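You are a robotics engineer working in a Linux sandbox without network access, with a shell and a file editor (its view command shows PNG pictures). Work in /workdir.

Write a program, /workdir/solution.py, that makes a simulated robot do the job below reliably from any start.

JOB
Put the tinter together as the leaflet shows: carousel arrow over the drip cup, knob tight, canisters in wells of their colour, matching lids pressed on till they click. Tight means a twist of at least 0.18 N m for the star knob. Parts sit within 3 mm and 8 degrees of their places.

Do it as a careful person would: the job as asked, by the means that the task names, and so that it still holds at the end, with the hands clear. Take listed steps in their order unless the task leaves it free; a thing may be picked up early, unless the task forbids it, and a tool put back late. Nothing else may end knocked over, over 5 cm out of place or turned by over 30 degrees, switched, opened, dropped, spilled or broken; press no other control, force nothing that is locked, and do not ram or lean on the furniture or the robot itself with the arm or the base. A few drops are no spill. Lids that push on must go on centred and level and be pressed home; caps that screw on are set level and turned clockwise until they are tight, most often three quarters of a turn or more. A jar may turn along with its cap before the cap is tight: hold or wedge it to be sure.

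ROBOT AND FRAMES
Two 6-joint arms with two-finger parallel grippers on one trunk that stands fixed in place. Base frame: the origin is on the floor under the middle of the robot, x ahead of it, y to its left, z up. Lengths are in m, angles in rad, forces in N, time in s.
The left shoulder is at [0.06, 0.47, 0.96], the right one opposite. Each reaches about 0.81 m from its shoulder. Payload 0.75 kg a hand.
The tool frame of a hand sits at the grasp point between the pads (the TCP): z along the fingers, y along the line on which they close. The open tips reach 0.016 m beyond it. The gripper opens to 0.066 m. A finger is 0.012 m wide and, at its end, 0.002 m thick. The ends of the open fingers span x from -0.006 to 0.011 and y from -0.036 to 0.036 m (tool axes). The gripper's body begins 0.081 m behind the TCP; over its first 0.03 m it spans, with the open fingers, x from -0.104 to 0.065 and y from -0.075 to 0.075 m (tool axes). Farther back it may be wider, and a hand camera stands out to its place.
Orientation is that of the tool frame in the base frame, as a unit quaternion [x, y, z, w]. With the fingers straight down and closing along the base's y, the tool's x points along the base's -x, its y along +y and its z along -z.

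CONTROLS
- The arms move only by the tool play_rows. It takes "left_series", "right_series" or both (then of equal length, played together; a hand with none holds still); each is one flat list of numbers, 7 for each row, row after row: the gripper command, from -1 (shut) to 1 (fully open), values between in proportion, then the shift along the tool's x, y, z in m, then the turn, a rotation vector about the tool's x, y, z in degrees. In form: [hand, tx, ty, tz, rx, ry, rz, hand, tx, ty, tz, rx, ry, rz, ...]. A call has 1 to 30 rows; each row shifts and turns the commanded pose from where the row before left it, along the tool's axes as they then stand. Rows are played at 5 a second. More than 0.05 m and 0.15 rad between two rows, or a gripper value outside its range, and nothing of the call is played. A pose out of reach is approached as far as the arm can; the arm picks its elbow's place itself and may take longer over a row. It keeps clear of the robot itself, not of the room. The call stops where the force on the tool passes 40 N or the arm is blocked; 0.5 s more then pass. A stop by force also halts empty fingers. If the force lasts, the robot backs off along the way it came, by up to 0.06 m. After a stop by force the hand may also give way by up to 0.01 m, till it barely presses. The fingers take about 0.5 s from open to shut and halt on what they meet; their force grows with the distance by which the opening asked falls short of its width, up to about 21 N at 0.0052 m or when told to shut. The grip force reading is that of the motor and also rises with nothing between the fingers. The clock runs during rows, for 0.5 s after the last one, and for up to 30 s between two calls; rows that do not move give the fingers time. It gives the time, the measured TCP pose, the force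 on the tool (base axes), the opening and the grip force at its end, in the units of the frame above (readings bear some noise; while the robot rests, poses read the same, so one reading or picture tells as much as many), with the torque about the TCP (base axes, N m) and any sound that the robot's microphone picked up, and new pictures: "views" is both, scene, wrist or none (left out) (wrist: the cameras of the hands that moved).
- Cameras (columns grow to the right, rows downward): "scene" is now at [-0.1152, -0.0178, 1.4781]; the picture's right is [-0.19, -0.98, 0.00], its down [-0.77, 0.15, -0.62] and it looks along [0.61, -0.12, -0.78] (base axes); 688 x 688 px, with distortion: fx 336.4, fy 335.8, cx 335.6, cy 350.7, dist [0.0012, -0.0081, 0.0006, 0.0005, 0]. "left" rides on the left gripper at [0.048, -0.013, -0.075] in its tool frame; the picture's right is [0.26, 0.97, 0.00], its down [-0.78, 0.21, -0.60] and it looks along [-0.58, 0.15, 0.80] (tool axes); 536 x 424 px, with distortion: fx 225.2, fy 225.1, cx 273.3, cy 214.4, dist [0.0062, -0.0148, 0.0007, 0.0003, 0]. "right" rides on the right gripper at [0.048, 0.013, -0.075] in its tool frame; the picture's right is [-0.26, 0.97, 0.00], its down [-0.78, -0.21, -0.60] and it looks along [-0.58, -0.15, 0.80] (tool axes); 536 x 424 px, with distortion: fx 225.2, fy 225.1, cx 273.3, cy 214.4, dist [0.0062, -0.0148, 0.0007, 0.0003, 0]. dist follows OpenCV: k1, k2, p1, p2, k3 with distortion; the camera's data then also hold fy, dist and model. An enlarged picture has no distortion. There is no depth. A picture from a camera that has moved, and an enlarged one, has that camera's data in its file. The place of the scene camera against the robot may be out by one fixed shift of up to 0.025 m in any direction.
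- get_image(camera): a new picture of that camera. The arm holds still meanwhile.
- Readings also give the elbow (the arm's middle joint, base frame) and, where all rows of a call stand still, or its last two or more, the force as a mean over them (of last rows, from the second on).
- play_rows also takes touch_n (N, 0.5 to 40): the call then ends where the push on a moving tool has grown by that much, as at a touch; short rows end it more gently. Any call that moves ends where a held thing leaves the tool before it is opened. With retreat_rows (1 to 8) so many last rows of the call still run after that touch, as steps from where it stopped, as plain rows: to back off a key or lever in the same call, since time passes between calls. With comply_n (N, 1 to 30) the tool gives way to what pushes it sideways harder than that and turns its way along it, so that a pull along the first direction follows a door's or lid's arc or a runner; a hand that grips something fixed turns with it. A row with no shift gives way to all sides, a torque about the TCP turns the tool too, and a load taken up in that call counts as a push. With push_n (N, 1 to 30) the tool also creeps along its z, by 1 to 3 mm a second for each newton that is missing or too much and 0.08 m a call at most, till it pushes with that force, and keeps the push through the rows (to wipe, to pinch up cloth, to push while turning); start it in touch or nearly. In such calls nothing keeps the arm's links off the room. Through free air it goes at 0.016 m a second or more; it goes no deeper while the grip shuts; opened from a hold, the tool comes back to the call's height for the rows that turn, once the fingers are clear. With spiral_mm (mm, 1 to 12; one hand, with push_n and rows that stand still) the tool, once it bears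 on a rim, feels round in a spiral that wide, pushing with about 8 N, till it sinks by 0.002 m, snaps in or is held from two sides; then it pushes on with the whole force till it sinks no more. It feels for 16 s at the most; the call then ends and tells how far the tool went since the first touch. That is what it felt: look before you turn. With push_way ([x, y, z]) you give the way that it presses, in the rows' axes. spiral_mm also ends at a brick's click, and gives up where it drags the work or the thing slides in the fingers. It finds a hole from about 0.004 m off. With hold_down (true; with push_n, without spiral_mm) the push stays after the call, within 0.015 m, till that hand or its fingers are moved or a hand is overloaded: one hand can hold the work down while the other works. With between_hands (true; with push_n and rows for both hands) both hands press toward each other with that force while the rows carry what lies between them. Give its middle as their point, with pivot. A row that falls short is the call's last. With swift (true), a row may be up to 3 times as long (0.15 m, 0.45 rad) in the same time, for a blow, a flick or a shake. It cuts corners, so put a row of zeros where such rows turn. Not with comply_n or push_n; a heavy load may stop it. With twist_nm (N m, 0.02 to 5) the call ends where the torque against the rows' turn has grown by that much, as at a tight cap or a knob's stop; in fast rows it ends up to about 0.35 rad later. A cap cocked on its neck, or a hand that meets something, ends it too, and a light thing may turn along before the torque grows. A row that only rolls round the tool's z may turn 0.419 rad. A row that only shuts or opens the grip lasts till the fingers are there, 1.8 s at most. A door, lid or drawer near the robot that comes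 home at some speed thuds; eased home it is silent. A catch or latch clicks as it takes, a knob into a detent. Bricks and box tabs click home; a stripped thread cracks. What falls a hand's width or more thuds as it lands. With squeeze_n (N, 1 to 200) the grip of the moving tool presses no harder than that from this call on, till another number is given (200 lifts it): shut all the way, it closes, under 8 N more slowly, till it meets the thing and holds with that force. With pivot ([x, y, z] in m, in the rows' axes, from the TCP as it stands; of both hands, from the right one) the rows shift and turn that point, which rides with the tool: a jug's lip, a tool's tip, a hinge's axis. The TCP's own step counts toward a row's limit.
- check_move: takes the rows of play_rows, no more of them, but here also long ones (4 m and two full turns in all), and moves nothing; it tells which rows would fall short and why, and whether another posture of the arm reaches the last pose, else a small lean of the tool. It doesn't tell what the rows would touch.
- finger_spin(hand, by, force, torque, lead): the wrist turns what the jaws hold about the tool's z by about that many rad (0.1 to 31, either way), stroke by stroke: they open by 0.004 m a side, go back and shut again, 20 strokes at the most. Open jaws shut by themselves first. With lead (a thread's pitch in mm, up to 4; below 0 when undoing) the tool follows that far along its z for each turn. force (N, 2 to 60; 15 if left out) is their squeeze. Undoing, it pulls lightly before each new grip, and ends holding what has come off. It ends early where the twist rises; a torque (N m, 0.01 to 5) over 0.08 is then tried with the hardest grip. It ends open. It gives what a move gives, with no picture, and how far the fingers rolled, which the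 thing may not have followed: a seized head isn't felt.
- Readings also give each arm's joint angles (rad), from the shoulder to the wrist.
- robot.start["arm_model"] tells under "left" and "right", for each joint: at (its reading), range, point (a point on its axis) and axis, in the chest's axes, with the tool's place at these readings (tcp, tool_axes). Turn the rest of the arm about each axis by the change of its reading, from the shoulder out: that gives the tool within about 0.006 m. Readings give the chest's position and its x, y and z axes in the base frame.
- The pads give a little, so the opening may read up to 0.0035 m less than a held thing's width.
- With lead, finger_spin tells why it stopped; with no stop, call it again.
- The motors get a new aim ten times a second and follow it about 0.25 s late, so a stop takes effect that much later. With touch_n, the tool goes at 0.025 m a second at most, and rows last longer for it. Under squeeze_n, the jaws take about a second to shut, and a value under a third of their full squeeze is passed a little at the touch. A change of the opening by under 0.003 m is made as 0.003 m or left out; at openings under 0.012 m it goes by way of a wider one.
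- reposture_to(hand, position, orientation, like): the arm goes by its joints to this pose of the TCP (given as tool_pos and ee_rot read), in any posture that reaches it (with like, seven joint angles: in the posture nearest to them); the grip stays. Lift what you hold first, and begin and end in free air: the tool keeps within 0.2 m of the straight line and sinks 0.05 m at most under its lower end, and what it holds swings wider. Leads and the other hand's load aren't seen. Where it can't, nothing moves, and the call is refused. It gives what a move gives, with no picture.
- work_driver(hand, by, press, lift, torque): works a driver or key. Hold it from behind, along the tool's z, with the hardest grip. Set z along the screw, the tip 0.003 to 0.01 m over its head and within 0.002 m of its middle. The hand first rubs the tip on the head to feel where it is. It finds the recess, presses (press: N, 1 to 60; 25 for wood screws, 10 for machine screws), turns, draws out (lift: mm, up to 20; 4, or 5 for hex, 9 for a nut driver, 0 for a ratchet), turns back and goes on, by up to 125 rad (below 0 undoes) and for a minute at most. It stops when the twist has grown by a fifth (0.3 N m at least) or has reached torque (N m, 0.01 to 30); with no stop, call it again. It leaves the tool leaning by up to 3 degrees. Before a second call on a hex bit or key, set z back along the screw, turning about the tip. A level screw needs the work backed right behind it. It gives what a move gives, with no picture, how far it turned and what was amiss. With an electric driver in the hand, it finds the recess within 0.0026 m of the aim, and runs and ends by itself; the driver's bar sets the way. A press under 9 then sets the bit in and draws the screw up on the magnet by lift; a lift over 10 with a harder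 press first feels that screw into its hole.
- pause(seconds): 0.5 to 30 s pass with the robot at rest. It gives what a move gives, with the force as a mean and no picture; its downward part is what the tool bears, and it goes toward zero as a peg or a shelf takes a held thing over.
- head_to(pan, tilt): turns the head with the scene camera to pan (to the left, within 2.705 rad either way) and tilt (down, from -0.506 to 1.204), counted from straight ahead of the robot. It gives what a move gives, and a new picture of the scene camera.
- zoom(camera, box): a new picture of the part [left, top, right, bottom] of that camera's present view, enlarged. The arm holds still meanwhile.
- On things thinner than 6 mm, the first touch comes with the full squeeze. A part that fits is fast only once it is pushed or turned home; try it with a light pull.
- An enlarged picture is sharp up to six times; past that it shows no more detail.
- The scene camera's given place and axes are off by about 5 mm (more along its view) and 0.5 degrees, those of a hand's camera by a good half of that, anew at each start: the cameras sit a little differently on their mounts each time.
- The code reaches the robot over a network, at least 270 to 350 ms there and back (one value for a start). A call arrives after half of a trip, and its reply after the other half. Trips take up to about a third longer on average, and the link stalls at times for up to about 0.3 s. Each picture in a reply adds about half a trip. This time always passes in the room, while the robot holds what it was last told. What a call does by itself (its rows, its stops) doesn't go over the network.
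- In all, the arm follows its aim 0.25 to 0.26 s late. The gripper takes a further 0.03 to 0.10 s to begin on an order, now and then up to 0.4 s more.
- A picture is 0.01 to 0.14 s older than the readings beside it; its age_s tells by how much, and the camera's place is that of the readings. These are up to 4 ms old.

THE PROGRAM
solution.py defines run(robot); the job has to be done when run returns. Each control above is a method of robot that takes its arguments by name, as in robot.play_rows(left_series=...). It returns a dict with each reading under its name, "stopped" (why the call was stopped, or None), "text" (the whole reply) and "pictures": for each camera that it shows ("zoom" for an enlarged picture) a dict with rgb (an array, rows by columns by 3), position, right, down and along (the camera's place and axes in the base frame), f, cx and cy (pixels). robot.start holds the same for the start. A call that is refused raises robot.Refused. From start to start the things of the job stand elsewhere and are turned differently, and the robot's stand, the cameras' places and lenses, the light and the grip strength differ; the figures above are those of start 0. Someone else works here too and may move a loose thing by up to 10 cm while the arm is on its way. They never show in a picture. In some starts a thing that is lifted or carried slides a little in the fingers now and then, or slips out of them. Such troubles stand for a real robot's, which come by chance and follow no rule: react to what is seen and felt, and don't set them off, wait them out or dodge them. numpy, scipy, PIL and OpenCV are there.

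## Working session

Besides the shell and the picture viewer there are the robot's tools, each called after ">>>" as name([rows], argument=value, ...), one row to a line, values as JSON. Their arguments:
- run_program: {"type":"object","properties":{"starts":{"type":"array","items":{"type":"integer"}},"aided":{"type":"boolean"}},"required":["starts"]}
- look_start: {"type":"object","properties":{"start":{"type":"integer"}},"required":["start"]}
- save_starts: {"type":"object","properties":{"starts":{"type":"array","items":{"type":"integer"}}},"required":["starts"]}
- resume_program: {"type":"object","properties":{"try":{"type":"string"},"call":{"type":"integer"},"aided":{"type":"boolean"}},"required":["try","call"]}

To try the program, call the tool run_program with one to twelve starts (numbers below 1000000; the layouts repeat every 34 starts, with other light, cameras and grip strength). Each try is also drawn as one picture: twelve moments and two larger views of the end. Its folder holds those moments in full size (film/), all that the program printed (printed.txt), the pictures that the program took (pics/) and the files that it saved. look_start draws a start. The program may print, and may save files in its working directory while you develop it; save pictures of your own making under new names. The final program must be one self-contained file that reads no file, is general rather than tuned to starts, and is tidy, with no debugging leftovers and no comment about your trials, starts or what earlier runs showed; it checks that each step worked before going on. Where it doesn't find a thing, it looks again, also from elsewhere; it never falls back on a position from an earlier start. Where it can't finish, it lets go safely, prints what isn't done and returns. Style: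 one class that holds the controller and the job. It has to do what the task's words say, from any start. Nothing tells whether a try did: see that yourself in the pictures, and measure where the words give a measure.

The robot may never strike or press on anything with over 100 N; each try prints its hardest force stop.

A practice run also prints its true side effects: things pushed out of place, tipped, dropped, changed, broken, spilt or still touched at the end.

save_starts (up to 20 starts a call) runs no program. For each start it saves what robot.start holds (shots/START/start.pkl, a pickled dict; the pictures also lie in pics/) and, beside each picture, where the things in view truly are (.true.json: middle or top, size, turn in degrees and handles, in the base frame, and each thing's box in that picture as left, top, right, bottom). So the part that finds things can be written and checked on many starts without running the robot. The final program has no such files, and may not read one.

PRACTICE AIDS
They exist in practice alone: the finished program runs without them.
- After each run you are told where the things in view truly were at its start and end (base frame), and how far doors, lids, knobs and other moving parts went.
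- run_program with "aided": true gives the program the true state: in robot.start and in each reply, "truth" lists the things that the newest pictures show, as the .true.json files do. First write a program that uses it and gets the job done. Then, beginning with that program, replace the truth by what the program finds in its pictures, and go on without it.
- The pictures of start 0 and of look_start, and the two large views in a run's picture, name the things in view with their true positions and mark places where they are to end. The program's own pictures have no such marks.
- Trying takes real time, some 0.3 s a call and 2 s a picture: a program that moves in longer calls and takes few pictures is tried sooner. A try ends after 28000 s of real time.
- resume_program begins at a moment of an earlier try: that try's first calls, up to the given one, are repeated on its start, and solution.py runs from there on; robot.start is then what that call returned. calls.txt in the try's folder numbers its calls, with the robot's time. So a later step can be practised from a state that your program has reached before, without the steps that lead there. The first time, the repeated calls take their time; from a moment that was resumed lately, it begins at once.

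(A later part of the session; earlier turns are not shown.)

```bash
cd /workdir && cat src/a_head.py src/b_shapes.py
```

```text
"""Assembles the carousel tinter.

The scene camera maps the table by fitting edge models of the parts to its pictures. Each part is
taken with a leaning hand whose camera looks straight down past the fingers; that camera measures
the held part against its seat, so the arm's own errors drop out.
"""
from contextlib import suppress
from itertools import combinations, islice, product
from types import SimpleNamespace as Record

import cv2
import numpy as np
from scipy.linalg import block_diag
from scipy.ndimage import distance_transform_edt
from scipy.spatial import ConvexHull
from scipy.spatial.transform import Rotation

MM = 1e-3
DEG = np.pi / 180
TABLE_Z = 0.74
UP = np.array([0.0, 0.0, 1.0])
HEADINGS = np.arange(0, 360, 10) * DEG


# ---------------------------------------------------------------- poses

def pose(position=(0, 0, 0), turn=None):
    """4 x 4 pose from a position and a rotation matrix."""
    out = np.eye(4)
    out[:3, 3] = position
    if turn is not None:
        out[:3, :3] = turn
    return out


def rotation(vector):
    return cv2.Rodrigues(np.asarray(vector, float))[0]


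def about_y(angle):
    c, s = np.cos(angle), np.sin(angle)
    return np.array([[c, 0, s], [0, 1, 0], [-s, 0, c]])


def about_z(angle):
    c, s = np.cos(angle), np.sin(angle)
    return np.array([[c, -s, 0], [s, c, 0], [0, 0, 1]])


def rotation_vector(matrix):
    return Rotation.from_matrix(matrix[:3, :3]).as_rotvec()


def upright(position, yaw=0.0):
    return pose(position, about_z(yaw))


def inverse(frame):
    return pose(-frame[:3, :3].T @ frame[:3, 3], frame[:3, :3].T)


def carry(frame, points):
    return np.asarray(points) @ frame[:3, :3].T + frame[:3, 3]


def nudged(frame, step, pivot=None):
    """The pose turned by step[3:] about the pivot (its own origin by default), shifted by step[:3]."""
    pivot = frame[:3, 3] if pivot is None else pivot
    turn = rotation(step[3:])
    return pose(pivot + turn @ (frame[:3, 3] - pivot) + step[:3], turn @ frame[:3, :3])


def shifted(frame, shift):
    return pose(frame[:3, 3] + shift, frame[:3, :3])


def step_between(start, goal):
    """The step for which nudged(start, step) is the goal."""
    return np.r_[goal[:3, 3] - start[:3, 3], rotation_vector(goal[:3, :3] @ start[:3, :3].T)]


def stands(frame):
    return frame[2, 2] > 0.9


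def lies(frame):
    return abs(frame[2, 2]) < 0.5


def roll_of(frame):
    """How far a lying frame is rolled about its z from where its x points down."""
    return np.arctan2(frame[2, 1], -frame[2, 0])


def wrapped(angle, period=2 * np.pi):
    return (angle + period / 2) % period - period / 2


def spread(x, y, z, roll, pitch, yaw, axes=np.eye(3), lever=np.zeros(3)):
    """Root of a pose's covariance, from standard deviations in mm and degrees along the axes.

    The lever leads from the point about which it may turn to its origin."""
    root = block_diag(axes, axes) * [x * MM, y * MM, z * MM, roll * DEG, pitch * DEG, yaw * DEG]
    root[:3] += np.cross(root[3:].T, lever).T
    return root


FIXED = spread(0, 0, 0, 0, 0, 0)

# ---------------------------------------------------------------- shapes of the parts (mm)

PAINT = {
    'table': (176, 147, 102), 'base': (108, 124, 130), 'disc': (47, 46, 46), 'black': (26, 20, 15),
    'white': (236, 228, 212), 'orange': (243, 118, 28), 'brass': (185, 140, 22), 'steel': (150, 145, 140),
    'rod': (136, 110, 66), 'wood': (190, 148, 80), 'screw': (100, 88, 82), 'bore': (10, 9, 9),
    'shaded': (155, 144, 120), 'mirror': (98, 76, 40), 'paper': (215, 210, 195),
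    'red': (192, 30, 12), 'green': (28, 124, 54), 'blue': (18, 80, 168), 'yellow': (242, 188, 12)}
WELL_ANGLES = {'green': 45 * DEG, 'red': 135 * DEG, 'blue': -45 * DEG, 'yellow': -135 * DEG}
TURN_PERIOD = {'canister': 360 * DEG, 'stirrer': 180 * DEG, 'knob': 60 * DEG}
WELL_RADIUS, BARREL_OFFSET, RING_OFFSET = 60.0, 36.0, -90.0


def lathe(*profile, at=(0, 0), gap=(0, 0)):
    """A turned solid. Each (radius, height, paint, shade) also colours the face up to the next one;
    gap is the direction and half width of a sector that is left out."""
    return 'lathe', profile, at, gap


def prism(corners, bottom, top, paint, shade=0.7):
    """A convex upright prism, corners anticlockwise; shade is that of its sides."""
    return 'prism', np.array(corners, float), (bottom, top), (paint, shade)


def block(corners, paint):
    """The convex solid round these corners."""
    return 'block', np.array(corners, float), None, paint


def oblong(x0, x1, y0, y1, angle=0.0):
    return np.array([(x0, y0), (x1, y0), (x1, y1), (x0, y1)]) @ rotation(UP * angle)[:2, :2].T


def shape(*solids):
    """Tables of faces and edges, in metres, for ray casting and edge matching."""
    faces, colours, circles, prisms, lines = [], [], [], [], []
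    for kind, outline, where, more in solids:
        if kind == 'lathe':
            sector = [np.cos(more[0]), np.sin(more[0]), np.cos(more[1]) if more[1] else 2.0]
            circles += [[*np.array([*where, r, z]) * MM, *sector] for r, z, *_ in outline if r]
            for (r0, z0, paint, shade), (r1, z1, *_) in zip(outline, outline[1:]):
                faces.append([*np.array([*where, r0, z0, r1, z1]) * MM, *sector])
                colours.append(np.array(PAINT[paint]) * shade)
            continue
        if kind == 'block':
            hull = ConvexHull(outline * MM)
            prisms.append((hull.equations[:, :3], -hull.equations[:, 3], np.tile(PAINT[more], (hull.nsimplex, 1))))
            lines += [outline[list(pair)] * MM for pair in {p for s in hull.simplices for p in combinations(sorted(s), 2)}]
            continue
        low, high = (np.c_[outline, np.full(len(outline), z)] * MM for z in where)
        normals = np.cross(np.roll(low, -1, 0) - low, UP)
        normals = np.vstack([normals / np.linalg.norm(normals, axis=1)[:, None], UP, -UP])
        offsets = np.sum(normals * np.vstack([low, high[0], low[0]]), 1)
        prisms.append((normals, offsets, np.outer([more[1]] * len(low) + [1, more[1]], PAINT[more[0]])))
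        lines += list(zip(high, np.roll(high, -1, 0)))
        if where[1] - where[0] > 1:
            lines += list(zip(low, np.roll(low, -1, 0))) + list(zip(low, high))
    circles, lines = np.array(circles).reshape(-1, 7), np.array(lines).reshape(-1, 2, 3)
    rims = np.vstack([circles[:, [0, 1, 3]] + np.outer(circles[:, 2], way) for way in ((1, 1, 0), (-1, -1, 0))])
    extent = np.vstack([rims, lines.reshape(-1, 3)])
    low, high = extent.min(0), extent.max(0)
    return Record(faces=np.array(faces).reshape(-1, 9), colours=np.array(colours).reshape(-1, 3), circles=circles,
                  prisms=prisms, lines=lines, middle=(low + high) / 2, half=(high - low) / 2,
                  reach=np.linalg.norm(high - low) / 2)


def carousel_solids():
    yield lathe((0, 0, 'disc', .6), (114, 0, 'disc', .55), (114, 6, 'disc', 1), (18, 6, 'disc', .55),
                (18, 34, 'disc', 1.1), (8.4, 34, 'bore', 1), (8.4, 0))
    yield prism([(-82, 13.3), (-108, 0), (-82, -13.3)], 6, 6.2, 'white')
    for paint, angle in WELL_ANGLES.items():
        at = WELL_RADIUS * np.array([np.cos(angle), np.sin(angle)])
        yield lathe((27, 6, paint, .7), (27, 17, paint, 1), (23.3, 17, paint, .7), (23.3, 6), at=at, gap=(angle, 42 * DEG))
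        yield lathe((23.3, 6.4, paint, .85), (0, 6.4), at=at)
        for y0, y1 in ((11, 13.8), (-13.8, -11)):
            yield prism(oblong(90, 103, y0, y1, angle), 6, 17, paint, 0.85)


def base_solids():
    yield prism(oblong(-124.7, 69.8, -64.8, 64.8), 0, 6, 'base', 0.8)
    yield lathe((32, 6, 'base', 1.1), (22.6, 22, 'base', .85), (22.6, 64, 'base', .6), (45, 64, 'base', .9),
                (45, 70, 'base', 1), (8, 70, 'bore', 2), (8, 105.8, 'bore', 2), (6, 108, 'bore', 2),
                (3.8, 108, 'bore', 2), (3.8, 125, 'shaded', 1), (0, 125))
    yield lathe((26.7, 6, 'base', .65), (26.7, 12.7, 'base', 1.12), (23.2, 12.7, 'base', .65), (23.2, 8, 'base', 1), (0, 8), at=(RING_OFFSET, 0))
    yield lathe((3.5, 70, 'steel', .55), (3.5, 76.6, 'steel', 1.3), (0, 76.6), at=(-33, 0))
    for at in oblong(-113, 59, -53, 53):
        yield lathe((3.6, 6.3, 'screw', 1), (0, 6.3), at=at)


def canister_solids(paint, foot, barrel):
    yield lathe((0, 0, foot, .85), (23, 0, foot, 1), (23, 25.6, paint, .8), (23, 57.4, 'white', .88),
                (23, 73.8, 'white', 1), (20.4, 73.8, 'shaded', .65), (20.4, 4, 'shaded', .17), (0, 4))
    yield lathe((0, 0, barrel, 1), (9.8, 0, barrel, 1), (9.8, 58, 'steel', 1), (6.9, 58, 'bore', 1), (6.9, 3, 'bore', 1),
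                (0, 3), at=(BARREL_OFFSET, 0))


FINGER = np.array([(-1, 0, 16.8), (8.9, 0, 16.8), (8.9, 2, 16.8), (-1, 2, 16.8), (20.2, 25.7, -39), (19, 5.4, -36),
                   (-26.2, 7, -54), (-26.2, 28, -54)])
KNUCKLE = np.array([(19, 5, -36), (20.2, 26, -39), (28, 27, -46), (28, 5, -46), (28, 29, -68), (28, 4, -68),
                    (-26.2, 6.5, -54), (-26.2, 4, -68), (-26.2, 29, -68)])
LID = [(6.1, 3, .6), (9.1, 0, 1), (18.5, 0, .6), (19.8, 2.5, .6), (19.8, 6, .65), (24, 6, .7), (24, 16, 1), (6.1, 16, .4), (6.1, 3, .4)]
STAR = [(16.3 * np.cos(a * DEG), 16.3 * np.sin(a * DEG)) for k in range(0, 360, 60) for a in (k - 7, k + 7)]
SHAPES = {
    'base': shape(*base_solids()),
    'carousel': shape(*carousel_solids()),
    'cup': shape(lathe((0, 0, 'white', 1), (22.8, 0, 'white', .85), (22.8, 32, 'white', 1), (20.4, 32, 'white', .55),
                       (20.4, 4.5, 'white', .35), (0, 4.5))),
    'spacer': shape(lathe((8.3, 0, 'brass', .5), (15, 0, 'brass', .6), (15, 9, 'brass', 1), (8.3, 9, 'brass', .25),
                          (8.3, 0.2, 'table', .25), (0, 0.2))),
    'knob': shape(lathe((0, 0, 'black', 1), (12.4, 0, 'black', 1), (12.4, 16)), prism(STAR, 16, 27.4, 'black', 1)),
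    'stirrer': shape(lathe((0, 0, 'black', 1), (19.4, 0, 'black', 1), (19.4, 4.4, 'black', 1), (5, 4.4, 'black', 1),
                           (5, 105, 'black', 1), (2.5, 108, 'black', 1), (0, 108)),
                     prism(oblong(-16.6, 16.6, -1.5, 1.5), 4.4, 44, 'black', 1)),
    'plunger': shape(lathe((0, 0, 'rod', 1), (6.4, 0, 'rod', 1), (6.4, 88.5, 'orange', .7), (9.4, 88.5, 'orange', .9),
                           (9.4, 104.2, 'orange', 1), (7.7, 106, 'orange', 1), (0, 106))),
    'finger': shape(block(FINGER, 'black')),
    'other finger': shape(block(FINGER * [1, -1, 1], 'black')),
    'leaflet': shape(block([(x, y, z) for y in (-210, 210) for x, z in ((0, 0), (151, 264), (156, 261), (5, 0))], 'paper')),
    'rack': shape(prism(oblong(-18, 18, -102.4, 102.4), 0, 30, 'wood', 0.7))}
for _paint in WELL_ANGLES:
    SHAPES[_paint + ' canister'] = shape(*canister_solids(_paint, 'shaded', 'mirror'))
    SHAPES[f'fallen {_paint} canister'] = shape(*canister_solids(_paint, 'white', 'screw'))
    SHAPES[_paint + ' lid'] = shape(lathe(*((r, z, _paint, shade) for r, z, shade in LID)))
    SHAPES[f'fallen {_paint} lid'] = shape(lathe(*((r, z, _paint, 0.8) for r, z, _ in LID)))


def handling(height, width, mouths, period=None, weight=0.2, blinding=False):
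    """How a kind of part is taken (mm, N): the height and width at which it is gripped, the heights over its seat at
    which it has to enter something, the turn after which it looks the same to the fingers (None if it is round),
    and whether it fills the hand camera's view."""
    return Record(height=height * MM, width=width * MM, mouths=np.array(mouths) * MM, period=period, weight=weight, blinding=blinding)


HANDLING = {
    'cup': handling(22, 45.6, [4.7]), 'carousel': handling(26, 36, [55, 36, 6.6], 360 * DEG, weight=3.7, blinding=True),
    'spacer': handling(9, 30, [21, 4]), 'knob': handling(22, 31.6, [4.6]),
    'canister': handling(67, 46, [10.6], 360 * DEG, weight=0.7), 'stirrer': handling(97, 10, [70]),
    'lid': handling(11, 48, [41, 2.6]), 'plunger': handling(97, 18.8, [55])}
MID_SHAFT = handling(55, 10, [70])


def body(name, frame):
    """A thing on the map; its own token makes it equal to itself alone."""
    thing = Record(token=object(), name=name, kind=name.split()[-1], seat=None, fast=False, seen=0, support=0.0,
                   missed=False, excused=False)
    settle(thing, frame)
    return thing


def settle(thing, frame):
    """Gives a thing its pose, with the looks that go with it and its usual grip."""
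    thing.pose, thing.handling = frame, HANDLING.get(thing.kind)
    thing.shape = SHAPES.get(thing.name if stands(frame) else 'fallen ' + thing.name, SHAPES[thing.name])


def lying(foot, middle, slope=0.0, roll=0.0):
    """A part on its side: the height of its foot and the way to its middle (mm), its axis' slope and its roll about that."""
    return pose(np.array([-middle, 0, foot]) * MM, about_y((90 - slope) * DEG) @ about_z(roll * DEG))


def flipped(height):
    return pose(height * MM * UP, about_y(np.pi))


FALLEN = {'cup': [lying(22.8, 16), flipped(32)], 'spacer': [lying(15, 4.5)], 'knob': [lying(12.3, 14, 8), flipped(27.4)],
          'canister': [lying(23, 37, roll=180), flipped(73.8)], 'lid': [lying(24, 8), flipped(16)],
          'stirrer': [lying(19.8, 54, -8.2, 50), lying(19.4, 54, 1.5, 50)], 'plunger': [lying(6.4, 53, 1.9)]}
```

```bash
cd /workdir && cat src/c_vision.py
```

```text
# ---------------------------------------------------------------- edge matching

def view_of(picture):
    """An undistorted picture with its pinhole data and the camera's pose as the robot gives it."""
    focal = np.array([picture['f'], picture.get('fy', picture['f'])])
    centre = np.array([picture['cx'], picture['cy']])
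    rgb = np.ascontiguousarray(picture['rgb'])
    blind = np.zeros(rgb.shape[:2], np.uint8)
    if picture.get('dist') is not None:
        lens = np.array([[focal[0], 0, centre[0]], [0, focal[1], centre[1]], [0, 0, 1]])
        dist = np.array(picture['dist'], float)
        rgb = cv2.undistort(rgb, lens, dist)
        blind = (cv2.undistort(blind + 255, lens, dist) < 250).astype(np.uint8)
    blind[[0, -1]] = blind[:, [0, -1]] = 1
    axes = np.column_stack([picture['right'], picture['down'], picture['along']])
    return Record(rgb=cv2.GaussianBlur(rgb.astype(np.float32), (0, 0), 0.6), focal=focal, centre=centre, slopes={},
                  blind=cv2.dilate(blind, np.ones((7, 7), np.uint8)),
                  given=pose(picture['position'], Rotation.from_matrix(axes).as_matrix()))


def project(view, camera, points):
    local = carry(inverse(camera), points)
    return local[..., :2] / np.maximum(local[..., 2:], 1e-4) * view.focal + view.centre


def rays(view, camera, pixels):
    """Unit directions through the pixels."""
    flat = (np.asarray(pixels, float) - view.centre) / view.focal
    ways = np.concatenate([flat, np.ones_like(flat[..., :1])], -1) @ camera[:3, :3].T
    return ways / np.linalg.norm(ways, axis=-1, keepdims=True)


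def mask_fingers(view, mount, width, pieces=(FINGER, KNUCKLE), margin=0.8 * MM):
    """Marks as blind what the fingers hide from the camera at this mount."""
    for piece in pieces:
        for side in (1, -1):
            corners = (piece * MM + [0, width / 2, 0]) * [1, side, 1]
            hull = cv2.convexHull(np.clip(project(view, mount, corners), -2e4, 2e4).astype(np.int32))
            cv2.fillConvexPoly(view.blind, hull, 1)
            cv2.polylines(view.blind, [hull], True, 1, int(4 + 20 * margin * view.focal[0]))


def tone(rgb):
    """Colour on a scale where differences don't depend on exposure or colour cast."""
    return np.log(np.asarray(rgb, np.float32) + 25)


def cast_on_shape(form, origin, ways):
    """Distance and colour of the first face that each ray meets."""
    depth, colour = np.full(len(ways), np.inf), np.zeros((len(ways), 3))
    rows = np.arange(len(ways))
    if len(form.faces):
        cx, cy, r0, z0, r1, z1, gap_x, gap_y, gap_cos = form.faces.T
        ox, oy, oz = origin[0] - cx, origin[1] - cy, origin[2] - z0
        dx, dy, dz = ways.T[:, :, None]
        flat = z0 == z1
        slope = (r1 - r0) / np.where(flat, 1, z1 - z0)
        radius = r0 + slope * oz
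        a, b = dx * dx + dy * dy - (slope * dz) ** 2, ox * dx + oy * dy - radius * slope * dz
        root = np.sqrt(b * b - a * (ox * ox + oy * oy - radius * radius))
        best = np.full(a.shape, np.inf)
        for t in ((-b - root) / a, (-b + root) / a):
            t = np.where(flat, -oz / dz, t)
            x, y = ox + t * dx, oy + t * dy
            r = np.hypot(x, y)
            share = np.where(flat, (r - r0) / (r1 - r0), (oz + t * dz) / (z1 - z0))
            met = (t > 0) & (share >= 0) & (share <= 1) & (x * gap_x + y * gap_y <= gap_cos * r)
            best = np.where(met & (t < best), t, best)
        first = best.argmin(1)
        depth, colour = best[rows, first], form.colours[first]
    for normals, offsets, colours in form.prisms:
        rate = ways @ normals.T
        t = (offsets - normals @ origin) / rate
        enter = np.where(rate < 0, t, -np.inf)
        first = enter.argmax(1)
        enter = enter[rows, first]
        met = (enter > 0) & (enter < np.where(rate > 0, t, np.inf).min(1)) & (enter < depth)
        depth[met], colour[met] = enter[met], colours[first[met]]
    return depth, colour


def cast(bodies, origin, ways):
    """Distance, colour and index of the body (-1 for the table) that each ray meets first."""
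    with np.errstate(all='ignore'):
        depth = np.where(ways[:, 2] < 0, (TABLE_Z - origin[2]) / ways[:, 2], 10.0) + 1e-4
        colour, owner = np.tile(np.array(PAINT['table'], float), (len(ways), 1)), np.full(len(ways), -1)
        for index, thing in enumerate(bodies):
            middle = carry(thing.pose, thing.shape.middle) - origin
            near = np.flatnonzero(middle @ middle - (ways @ middle) ** 2 < thing.shape.reach ** 2)
            if len(near):
                t, paint = cast_on_shape(thing.shape, carry(inverse(thing.pose), origin), ways[near] @ thing.pose[:3, :3])
                first = t < depth[near]
                depth[near[first]], colour[near[first]], owner[near[first]] = t[first], paint[first], index
    return depth, colour, owner


def outline(form, eye, spacing):
    """Points and tangents along the edges and silhouettes of a shape, seen from eye in its own frame."""
    points, tangents = [], []
    for cx, cy, r, z, gap_x, gap_y, gap_cos in form.circles:
        angles = np.linspace(0, 2 * np.pi, int(np.clip(2 * np.pi * r / spacing, 12, 160)), endpoint=False)
        angles = angles[np.cos(angles) * gap_x + np.sin(angles) * gap_y < gap_cos - 0.03]
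        c, s = np.cos(angles), np.sin(angles)
        points.append(np.c_[cx + r * c, cy + r * s, z + 0 * c])
        tangents.append(np.c_[-s, c, 0 * c])
    lines = list(form.lines)
    for cx, cy, r0, z0, r1, z1, gap_x, gap_y, gap_cos in form.faces[form.faces[:, 3] != form.faces[:, 5]]:
        cosine = (r0 + (r1 - r0) / (z1 - z0) * (eye[2] - z0)) / max(np.hypot(eye[0] - cx, eye[1] - cy), 1e-9)
        if abs(cosine) < 1:
            for angle in np.arctan2(eye[1] - cy, eye[0] - cx) + np.array([1, -1]) * np.arccos(cosine):
                c, s = np.cos(angle), np.sin(angle)
                if c * gap_x + s * gap_y < gap_cos:
                    lines.append(np.array([[cx + r0 * c, cy + r0 * s, z0], [cx + r1 * c, cy + r1 * s, z1]]))
    for start, end in lines:
        length = np.linalg.norm(end - start)
        count = min(int(length * np.linalg.norm(np.cross(end - start, eye - start))
                        / (length * np.linalg.norm(eye - start)) / spacing), 40)
        points.append(start + np.outer((np.arange(count) + 1) / (count + 1), end - start))
        tangents.append(np.tile((end - start) / length, (count, 1)))
    return np.vstack(points), np.vstack(tangents)


def visible_edges(view, camera, bodies, wanted, pitch=5.0):
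    """Edge samples of the wanted bodies that the view should show, with the change of tone across each.

    The lids may mirror the lamps; glossy is the change of tone where they do."""
    eye, (height, width) = camera[:3, 3], view.blind.shape
    found = []
    for index in wanted:
        thing = bodies[index]
        middle = carry(inverse(camera) @ thing.pose, thing.shape.middle)
        bound = (np.maximum(view.centre, [width, height] - view.centre) / view.focal) * middle[2]
        if middle[2] < -thing.shape.reach or np.any(np.abs(middle[:2]) > bound + 2 * thing.shape.reach):
            continue
        local, tangents = outline(thing.shape, carry(inverse(thing.pose), eye), pitch * np.linalg.norm(middle) / view.focal[0])
        points = carry(thing.pose, local)
        pixels = project(view, camera, points)
        along = project(view, camera, points + 1e-4 * tangents @ thing.pose[:3, :3].T) - pixels
        keep = np.all((pixels > 0) & (pixels < [width - 1, height - 1]), 1) & ((points - eye) @ camera[:3, 2] > 0.02)
        keep[keep] = view.blind[pixels[keep, 1].astype(int), pixels[keep, 0].astype(int)] == 0
        normals = along[keep, ::-1] * [-1, 1] / np.linalg.norm(along[keep], axis=1)[:, None]
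        found.append((np.full(keep.sum(), index), local[keep], points[keep], pixels[keep], normals))
    if not found:
        found = [(np.zeros(0, int), np.zeros((0, 3)), np.zeros((0, 3)), np.zeros((0, 2)), np.zeros((0, 2)))]
    owner, local, points, pixels, normals = (np.concatenate(column) for column in zip(*found))
    sides = pixels + np.array([-1.6, -0.15, 0.15, 1.6])[:, None, None] * normals
    depth, colour, met = cast(bodies, eye, rays(view, camera, sides.reshape(-1, 2)))
    shiny = np.array([thing.kind == 'lid' for thing in bodies] + [False])[met, None]
    depth, tones = depth.reshape(4, -1), tone(colour).reshape(4, -1, 3)
    sheen = tone(np.where(shiny, 0.8 * colour + 50, colour)).reshape(4, -1, 3)
    distance = np.linalg.norm(points - eye, axis=1)
    change = tones[3] - tones[0]
    clean = np.linalg.norm(change - (tones[2] - tones[1]), axis=1) < 0.5 * np.linalg.norm(change, axis=1)
    keep = (depth[1:3].max(0) > distance - 0.7 * MM) & (np.abs(depth[1:3] - distance).min(0) < 4 * MM)
    keep &= (depth.min(0) > distance - 12 * MM) & clean & (np.linalg.norm(change, axis=1) > 0.25)
    return Record(owner=owner[keep], local=local[keep], points=points[keep], pixels=pixels[keep], normals=normals[keep],
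                  change=change[keep], glossy=(sheen[3] - sheen[0])[keep])


def some(edges, chosen):
    return Record(**{name: column[chosen] for name, column in vars(edges).items()})


def likeness(seen, expected):
    """0 to 1: how well a change of tone agrees with the expected one; shadows make brightness count for less."""
    seen, expected = (change - 0.6 * change.mean(-1, keepdims=True) for change in (seen, expected))
    size = np.linalg.norm(expected, axis=-1)
    along = np.sum(seen * expected, -1) / size
    agreement = np.clip(along / (np.linalg.norm(seen, axis=-1) + 0.01), 0, 1)
    return agreement ** 6 * np.clip(along / size / 0.5, 0, 1)


def edge_scores(view, pixels, normals, change, blur):
    """Mean likeness of the edges for each row of trial pixels (trials x edges x 2), on a blurred picture."""
    if blur not in view.slopes:
        soft = cv2.GaussianBlur(tone(view.rgb), (0, 0), blur)
        view.slopes[blur] = [cv2.Sobel(soft, cv2.CV_32F, k, 1 - k, scale=0.2 * np.hypot(blur, 1)) for k in (1, 0)]
    scores = []
    normals = np.broadcast_to(normals, pixels.shape).astype(np.float32)
    for part in np.array_split(np.arange(len(pixels)), len(pixels) // 4000 + 1):
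        where = pixels[part].astype(np.float32)
        dx, dy = (cv2.remap(slope, where, None, cv2.INTER_NEAREST) for slope in view.slopes[blur])
        scores.append(likeness(dx * normals[part, :, :1] + dy * normals[part, :, 1:], change).mean(1))
    return np.concatenate(scores)


def image_motion(view, camera, points, pivot):
    """Pixel motion (points x 2 x 6) of the points when they are shifted and turned about the pivot."""
    local = carry(inverse(camera), points)
    by_shift = np.zeros((len(points), 2, 3))
    by_shift[:, 0, 0] = by_shift[:, 1, 1] = 1
    by_shift[:, :, 2] = -local[:, :2] / local[:, 2:]
    by_shift = (by_shift * view.focal[:, None] / local[:, 2, None, None]) @ camera[:3, :3].T
    return np.concatenate([by_shift, np.cross((points - pivot)[:, None], by_shift)], 2)


def rough_step(view, camera, edges, pivot, doubt):
    """The step of these edges about the pivot that suits the picture best: a narrowing random search."""
    dice = np.random.default_rng(0)
    edges = some(edges, dice.permutation(len(edges.owner))[:220])
    if len(edges.owner) < 8:
        return np.zeros(6)
    motion = image_motion(view, camera, edges.points, pivot) @ doubt
    reach = np.median(np.linalg.norm(motion, axis=(1, 2)))
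    trials = np.vstack([np.zeros(6), 1.3 * dice.standard_normal((1200, 6))])
    for narrowing in (0.4, 0.2, 0.1, 0):
        blur = float(np.clip(2 ** np.round(np.log2(reach * (narrowing + 0.05) * 0.5)), 1, 4))
        pixels = edges.pixels + np.einsum('nij,tj->tni', motion, trials, optimize=True)
        scores = edge_scores(view, pixels, edges.normals, edges.change, blur)
        best = trials[np.argsort(-scores * np.exp(-0.01 * np.sum(trials ** 2, 1)))[:10]]
        trials = np.vstack([best, np.repeat(best, 50, 0) + narrowing * dice.standard_normal((500, 6))])
    return doubt @ best[0]


def match_edges(view, edges, reach):
    """For each sample, the offset along its normal to the likeliest edge in the picture, and its likeness."""
    if not len(edges.owner):
        return np.zeros(0), np.zeros(0)
    offsets = np.arange(-reach - 3, reach + 3.1, 0.5)
    across = edges.normals[:, None, ::-1] * [-1, 1]
    where = edges.pixels[:, None] + offsets[:, None] * edges.normals[:, None]
    profile = sum(cv2.remap(view.rgb, (where + k * across).astype(np.float32), None, cv2.INTER_LINEAR,
                            borderMode=cv2.BORDER_REPLICATE) for k in (-1.2, 0, 1.2)) / 3
    tones = tone(profile)
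    like = np.maximum(*(likeness(tones[:, 10:-2] - tones[:, 2:-10], change[:, None]) for change in (edges.change, edges.glossy)))
    rise = np.sum((profile[:, 2:] - profile[:, :-2]) * edges.change[:, None], 2)
    before, here, after = rise[:, 4:-6], rise[:, 5:-5], rise[:, 6:-4]
    peak = (here >= before) & (here > after) & (here > 0)
    offsets = offsets[6:-6]
    strength = np.sqrt(np.abs(here) / (np.abs(here).max(1, keepdims=True) + 1e-6))
    best = np.argmax(peak * like * strength / (1 + (offsets / reach) ** 2), 1)
    at = np.arange(len(best)), best
    bend = np.minimum(before[at] + after[at] - 2 * here[at], -1e-6)
    return offsets[best] + np.clip(0.25 * (before[at] - after[at]) / bend, -0.5, 0.5), like[at] * peak[at]


def fit(views, camera, camera_spread, bodies, spreads, reaches=(5, 3, 2)):
    """Refines the camera's pose and those of the bodies in spreads (index -> spread) on the views' edges.

    Bodies are changed in place and get .seen (edge samples) and .support (the share that matched).
    Returns the camera's pose and its covariance."""
    wanted = list(spreads)
    scale = block_diag(camera_spread, *spreads.values())
    starts, camera_start = [bodies[i].pose for i in wanted], camera
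    state = np.zeros(len(scale))
    for reach in reaches:
        rows, gaps, likes, owners = [np.zeros((0, len(scale)))], [[]], [[]], [[]]
        for view in views:
            edges = visible_edges(view, camera, bodies, wanted)
            gap, like = match_edges(view, edges, reach)
            row = np.zeros((len(gap), len(scale)))
            row[:, :6] = -np.einsum('ni,nij->nj', edges.normals, image_motion(view, camera, edges.points, camera[:3, 3]))
            for k, index in enumerate(wanted, 1):
                own = edges.owner == index
                motion = image_motion(view, camera, edges.points[own], bodies[index].pose[:3, 3])
                row[own, 6 * k:6 * k + 6] = np.einsum('ni,nij->nj', edges.normals[own], motion)
            for column, part in zip((rows, gaps, likes, owners), (row @ scale, gap, like, edges.owner)):
                column.append(part)
        rows, gaps, likes, owners = map(np.concatenate, (rows, gaps, likes, owners))
        step = np.zeros(len(scale))
        for width in np.geomspace(reach, max(0.2 * reach, 0.5), 6):
            weights = likes * (likes > 0.15) / (1 + ((gaps - rows @ step) / width) ** 2) ** 2
            system = (rows.T * weights) @ rows + np.eye(len(scale))
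            step = np.linalg.solve(system, rows.T @ (weights * gaps) - state)
        state += step
        moves = (scale @ state).reshape(-1, 6)
        camera = nudged(camera_start, moves[0])
        for index, start, move in zip(wanted, starts, moves[1:]):
            bodies[index].pose = nudged(start, move)
    good = (np.abs(gaps - rows @ step) < 1.0) & (likes > 0.25)
    for index in wanted:
        own = owners == index
        bodies[index].seen, bodies[index].support = own.sum(), good[own].sum() / max(own.sum(), 1)
    return camera, camera_spread @ np.linalg.inv(system)[:6, :6] @ camera_spread.T


def find_mount(view, mount, width):
    """The camera's true pose in the tool frame, from the outline of the fingers, and the share that matched."""
    aloft = pose([0, 0, 2], rotation([np.pi, 0, 0]))
    fingers = [body(name, aloft @ pose([0, side * width / 2, 0])) for name, side in (('finger', 1), ('other finger', -1))]
    mask_fingers(view, mount, width, [KNUCKLE], 3 * MM)
    camera, _ = fit([view], aloft @ mount, spread(2, 2, 2, .2, .2, .2), fingers, dict.fromkeys((0, 1), FIXED),
                    reaches=(12, 6, 3, 2))
    return inverse(aloft) @ camera, min(finger.support for finger in fingers)
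```

```bash
cd /workdir && cat src/d_search.py
```

```text
# ---------------------------------------------------------------- finding parts on the table

def panorama(views):
    """One wide view from several enlargements by the same camera."""
    first = views[0]
    camera, corners = first.given, []
    for view in views:
        height, width = view.blind.shape
        ways = rays(view, view.given, [(0, 0), (width, 0), (0, height), (width, height)])
        corners.append(project(first, camera, camera[:3, 3] + ways))
    low, high = np.min(corners, (0, 1)), np.max(corners, (0, 1))
    width, height = (high - low).astype(int)
    whole = Record(rgb=np.zeros((height, width, 3), np.float32), blind=np.ones((height, width), np.uint8),
                   focal=first.focal, centre=first.centre - low, given=camera, slopes={})
    for view, corner in zip(views, corners):
        frame = np.float32([(0, 0), (1, 0), (0, 1), (1, 1)]) * np.float32(view.blind.shape[::-1])
        warp = cv2.getPerspectiveTransform(frame, np.float32(corner - low))
        new = (cv2.warpPerspective(1 - view.blind, warp, (width, height)) > 0) & (whole.blind > 0)
        rgb = cv2.warpPerspective(view.rgb, warp, (width, height))
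        if np.any(whole.blind == 0):
            both = (cv2.warpPerspective(1 - view.blind, warp, (width, height)) > 0) & ~new
            rgb *= whole.rgb[both].mean(0) / rgb[both].mean(0) if both.any() else 1
        whole.rgb[new], whole.blind[new] = rgb[new], 0
    return whole


def table_spots(pitch, ahead=(0.22, 0.86), aside=(-0.78, 0.60)):
    x, y = np.meshgrid(np.arange(*ahead, pitch), np.arange(*aside, pitch))
    return np.c_[x.ravel(), y.ravel(), np.full(x.size, TABLE_Z)]


def tint(rgb):
    """Hue and brightness, on scales where a difference of 1 means another paint."""
    rgb = np.asarray(rgb, np.float32) + 12
    light = rgb.sum(-1, keepdims=True)
    return np.concatenate([rgb / light / 0.1, np.log(light) / 0.75], -1)


def resemblance(seen, expected):
    """0 to 1: how alike two tints are."""
    return 1 / (1 + 0.7 * np.sum((seen - expected) ** 2, -1)) ** 2


def sampled(image, pixels):
    column, row = np.moveaxis(np.clip(pixels + 0.5, 0, np.array(image.shape[1::-1]) - 1).astype(int), -1, 0)
    return image[row, column]


def balance(view, camera):
    """Gives the view its tints, corrected for exposure and colour cast by the colour of the table."""
    rgb = np.where(view.blind[..., None], np.nan, view.rgb)
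    table = np.nanmedian(sampled(rgb, project(view, camera, table_spots(0.01, (0.28, 0.76), (-0.6, 0.5)))), 0)
    view.tints = tint(rgb * (PAINT['table'] / table))


def cleared(view, camera, known):
    """The view with the known things, and all that lies beyond the table, painted over in the table's tint."""
    bare = np.uint8(resemblance(view.tints, tint(PAINT['table'])) > 0.6)
    bare = cv2.morphologyEx(bare, cv2.MORPH_OPEN, np.ones((int(view.focal[0] / 25),) * 2, np.uint8))
    table = cv2.fillConvexPoly(0 * bare, cv2.convexHull(cv2.findNonZero(bare)), 1) if bare.any() else bare
    grid = np.mgrid[1:bare.shape[1]:3, 1:bare.shape[0]:3].T
    owner = cast(known, camera[:3, 3], rays(view, camera, grid.reshape(-1, 2)))[2].reshape(grid.shape[:2])
    free = cv2.resize(cv2.erode(np.uint8(owner < 0), None), bare.shape[::-1], interpolation=cv2.INTER_NEAREST) & table & ~view.blind
    return Record(**{**vars(view), 'tints': np.where(free[..., None], view.tints, tint(PAINT['table']))})


def patch_round(view, camera, thing, count=56):
    """A square grid of pixels that covers the body."""
    middle = carry(thing.pose, thing.shape.middle)
    half = 1.2 * thing.shape.reach * view.focal[0] / carry(inverse(camera), middle)[2]
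    steps = np.linspace(-half, half, count)
    return project(view, camera, middle) + np.stack(np.meshgrid(steps, steps), -1).reshape(-1, 2)


def telling(tints):
    """Which of these tints can be told from the table's."""
    return resemblance(tints, tint(PAINT['table'])) < 0.5


def swatches(view, camera, thing, count=56):
    """Points on a body, the more the more telling its paint, points just round it, and the tints expected there."""
    ways = rays(view, camera, patch_round(view, camera, thing, count))
    depth, colour, owner = cast([thing], camera[:3, 3], ways)
    apart, nearest = distance_transform_edt(owner.reshape(count, count) < 0, return_indices=True)
    points = camera[:3, 3] + ways * depth.reshape(count, count)[tuple(nearest)].reshape(-1, 1)
    dice, tints = np.random.default_rng(0), tint(colour)
    weights = telling(tints) * (1 - resemblance(tints, tint(PAINT['table']))) ** 2
    inside = dice.choice(len(ways), (24, 3), p=weights / weights.sum(dtype=float))
    chosen = np.c_[inside, dice.choice(np.flatnonzero((apart > 1.5) & (apart < 4)), 24)].ravel()
    return points[chosen], tints[chosen]


def likely_poses(view, camera, name, rest, yaws, spots):
    """Yields poses on the table for a shape that rests like this, first those whose colours best suit the picture.

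    A yaw of None stands for a round shape."""
    eye, scored = camera[:3, 3], []
    bearings = np.arctan2(*(spots - eye)[:, 1::-1].T)
    middle = np.linalg.norm(project(view, camera, spots) - np.array(view.blind.shape[::-1]) / 2, axis=1).argmin()
    for yaw in yaws:
        turns = bearings if yaw is None else np.full(len(spots), yaw)
        stand = upright(spots[middle], turns[middle])
        points, tints = swatches(view, camera, body(name, stand @ rest))
        left = np.arange(len(spots))
        for used in (16, len(points)):
            left = left[:len(spots) // 15 + 200] if used > 16 else left
            x, y, z = carry(inverse(stand), points[:used]).T
            c, s = np.cos(turns[left, None]), np.sin(turns[left, None])
            places = spots[left, None] + np.stack([c * x - s * y, s * x + c * y, z + 0 * c], -1)
            alike = resemblance(sampled(view.tints, project(view, camera, places)), tints[:used])
            shown = np.sum(~np.isnan(alike), 1)
            scores = np.nansum(np.log(0.05 + alike), 1) / np.maximum(shown, 1) - 9 * (shown < 0.35 * used)
            left, scores = left[np.argsort(-scores)], np.sort(scores)[::-1]
        scored.append(np.c_[scores, spots[left], turns[left]])
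    scored = np.vstack(scored)
    while len(scored):
        best = scored[scored[:, 0].argmax()]
        yield upright(best[1:4], best[4]) @ rest
        turned = (np.abs(wrapped(scored[:, 4] - best[4])) > 35 * DEG) & lies(rest)
        scored = scored[turned | (np.linalg.norm(scored[:, 1:4] - best[1:4], axis=1) > 0.022)]


def best_turn(view, camera, known, thing):
    """The pose of a body, turned about its own axis to where its edges best suit the picture."""
    scores = {}
    for turn in np.arange(0, TURN_PERIOD[thing.kind], 7.5 * DEG):
        trial = body(thing.name, thing.pose @ upright([0, 0, 0], turn))
        edges = visible_edges(view, camera, known + [trial], [len(known)], 2.5)
        gaps, likes = match_edges(view, edges, 3)
        scores[turn] = np.sum(likes / (1 + (gaps / 2) ** 2) - 0.2)
    return thing.pose @ upright([0, 0, 0], max(scores, key=scores.get))


def best_roll(view, camera, thing):
    """The pose of a lying body, rolled about its own axis to where its colours best suit the picture."""
    pixels = patch_round(view, camera, thing)
    seen, ways = sampled(view.tints, pixels), rays(view, camera, pixels)
    frames = [thing.pose @ upright([0, 0, 0], turn) for turn in np.arange(0, 360, 6) * DEG]
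    return max((frame for frame in frames if frame[2, 0] > -0.42), key=lambda frame: np.nansum(
        np.log(0.05 + resemblance(seen, tint(cast([body(thing.name, frame)], camera[:3, 3], ways)[1])))))


def turned_over(thing):
    return thing.pose @ flipped(2 * thing.shape.half[2] / MM)


def other_side_shows(view, camera, thing):
    """About 0 where the picture shows a body shaded as it stands on the map, and 1 where as it would be if turned over."""
    pixels = patch_round(view, camera, thing, 80)
    _, (this, that), owners = zip(*(cast([Record(pose=frame, shape=SHAPES[thing.name])], camera[:3, 3], rays(view, camera, pixels))
                                    for frame in (thing.pose, turned_over(thing))))
    inside = cv2.erode(np.uint8(np.min(owners, 0) == 0).reshape(80, 80), None).ravel() > sampled(view.blind, pixels)
    if inside.sum() < 50:
        return 0.0
    seen, other = ((tone(rgb) - tone(this))[inside] for rgb in (sampled(view.rgb, pixels), that))
    return np.sum(seen * (other - other.mean(0))) / np.sum((other - other.mean(0)) ** 2)


def tumbled(thing):
    """How far a lying part may be from where it was taken to be; it may be propped on something."""
    axis = thing.pose[:3, 2]
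    return spread(2.5, 3, 0.2, 2, 1.5, 4, about_z(np.arctan2(axis[1], axis[0])))


def refitted(view, camera, known, thing):
    """A copy of a standing body, fitted anew as one that may be some millimetres off and turned."""
    trial, doubt = body(thing.name, thing.pose), spread(3, 3, 0, 0, 0, 5)
    bodies, index = known + [trial], len(known)
    edges = visible_edges(view, camera, bodies, [index])
    trial.pose = nudged(trial.pose, rough_step(view, camera, edges, trial.pose[:3, 3], doubt))
    for reaches in ((7, 4), (4, 2, 2)):
        if trial.kind in TURN_PERIOD:
            trial.pose = best_turn(view, camera, known, trial)
        fit([view], camera, FIXED, bodies, {index: doubt}, reaches)
    return trial


def colour_support(view, camera, bodies, index):
    """How well the picture shows the body's colours where they differ from the table's."""
    pixels = patch_round(view, camera, bodies[index], 40)
    _, colour, owner = cast(bodies, camera[:3, 3], rays(view, camera, pixels))
    seen = sampled(view.tints, pixels)
    own = (owner == index) & telling(tint(colour)) & ~np.isnan(seen[:, 0])
    return resemblance(seen[own], tint(colour[own])).sum() / max(own.sum(), 5)


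def cover(view, camera, thing):
    """The share that a body covers of what isn't table in the picture round it."""
    pixels = patch_round(view, camera, thing)
    strange = telling(sampled(view.tints, pixels))
    return np.sum(cast([thing], camera[:3, 3], rays(view, camera, pixels))[2][strange] == 0) / max(strange.sum(), 1)


def in_view(view, camera, spots):
    return spots[np.all(np.abs(project(view, camera, spots) / view.blind.shape[::-1] - 0.5) < 0.5, 1)]


def score(view, camera, bodies, index):
    thing = bodies[index]
    return thing.support * min(thing.seen / 17, 1) * colour_support(view, camera, bodies, index)


def search_fallen(view, camera, known, name, count):
    """Fallen bodies of this name that the view may show beside the known ones, with scores."""
    kind, found = name.split()[-1], []
    view, spots = cleared(view, camera, known), in_view(view, camera, table_spots(0.003))
    strange = cv2.blur(np.float32(telling(view.tints)), (int(view.focal[0] / 50),) * 2)
    spots = spots[sampled(strange, project(view, camera, spots + 0.018 * UP)) > 0.2]
    for rest in FALLEN.get(kind, []) if len(spots) else []:
        for frame in islice(likely_poses(view, camera, name, rest, HEADINGS[::2] if lies(rest) else [None], spots), 3 * count + 5):
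            thing = body(name, frame)
            bodies, index, doubt = known + [thing], len(known), tumbled(thing) if lies(rest) else spread(3, 3, 0, 0, 0, 5)
            edges = visible_edges(view, camera, bodies, [index], 3)
            thing.pose = nudged(frame, rough_step(view, camera, edges, frame[:3, 3], 1.5 * doubt))
            fit([view], camera, FIXED, bodies, {index: doubt}, (4, 2))
            if kind in TURN_PERIOD and thing.support > 0.25:
                thing.pose = best_roll(view, camera, thing)
                fit([view], camera, FIXED, bodies, {index: doubt}, (3, 2))
            if (plain := score(view, camera, bodies, index)) > 0.14:
                thing.score = plain * cover(view, camera, thing)
                found.append(thing)
    return found


def search(view, camera, known, name, count):
    """Standing bodies of this name that the view may show beside the known ones, with scores."""
    kind, large = name.split()[-1], SHAPES[name].reach > 0.08
    spots = table_spots(0.007, (0.6, 0.86), (-0.25, 0.35)) if kind == 'leaflet' else table_spots(0.007 if large else 0.003)
    spots, rest = in_view(view, camera, spots), pose(UP * 6 * MM * (kind == 'plunger'))
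    yaws = {'leaflet': range(-20, 21, 5), 'base': range(-40, 41, 10), 'carousel': range(0, 360, 20)}.get(kind)
    found, doubt = [], spread(12, 12, 0, 0, 0, 6) if large else spread(3, 3, 0, 0, 0, 5)
    frames = likely_poses(view, camera, name, rest, [None] if yaws is None else np.array(yaws) * DEG, spots)
    free = (frame for frame in frames if not any(clash(body(name, frame), other) for other in known))
    for frame in islice(free, 2 * count + 3):
        thing = body(name, frame)
        bodies, index = known + [thing], len(known)
        if large:
            edges = visible_edges(view, camera, bodies, [index], 3)
            thing.pose = nudged(frame, rough_step(view, camera, edges, frame[:3, 3], doubt))
        fit([view], camera, FIXED, bodies, {index: doubt}, (6, 3, 2))
        if yaws is None and kind in TURN_PERIOD and thing.support > 0.3:
            thing.pose = best_turn(view, camera, known, thing)
            fit([view], camera, FIXED, bodies, {index: doubt}, (3, 2))
        thing.score = score(view, camera, bodies, index)
        found.append(thing)
    return [thing for thing in found if thing.score > (0.05 if large else 0.15)]


def best_apart(found, known, count):
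    """The likeliest of the bodies that were found, so far as they clash with nothing."""
    chosen = []
    for thing in sorted(found, key=lambda other: -other.score):
        if len(chosen) < count and not any(clash(thing, other) for other in known + chosen):
            chosen.append(thing)
    return chosen


def clash(one, other):
    """Whether the middle of one body lies within the other's bounds, or nearly."""
    if (one.kind, other.kind) == ('plunger', 'rack') or lies(one.pose) and stands(other.pose) and one.name != other.name:
        return False
    gaps = carry(inverse(other.pose) @ one.pose, one.shape.middle * UP) - other.shape.middle
    depth = one.shape.half[2] if stands(one.pose) and stands(other.pose) else 0.008
    return np.all(np.abs(gaps) < other.shape.half * [0.7, 0.7, 1] + [0.008, 0.008, depth])
```

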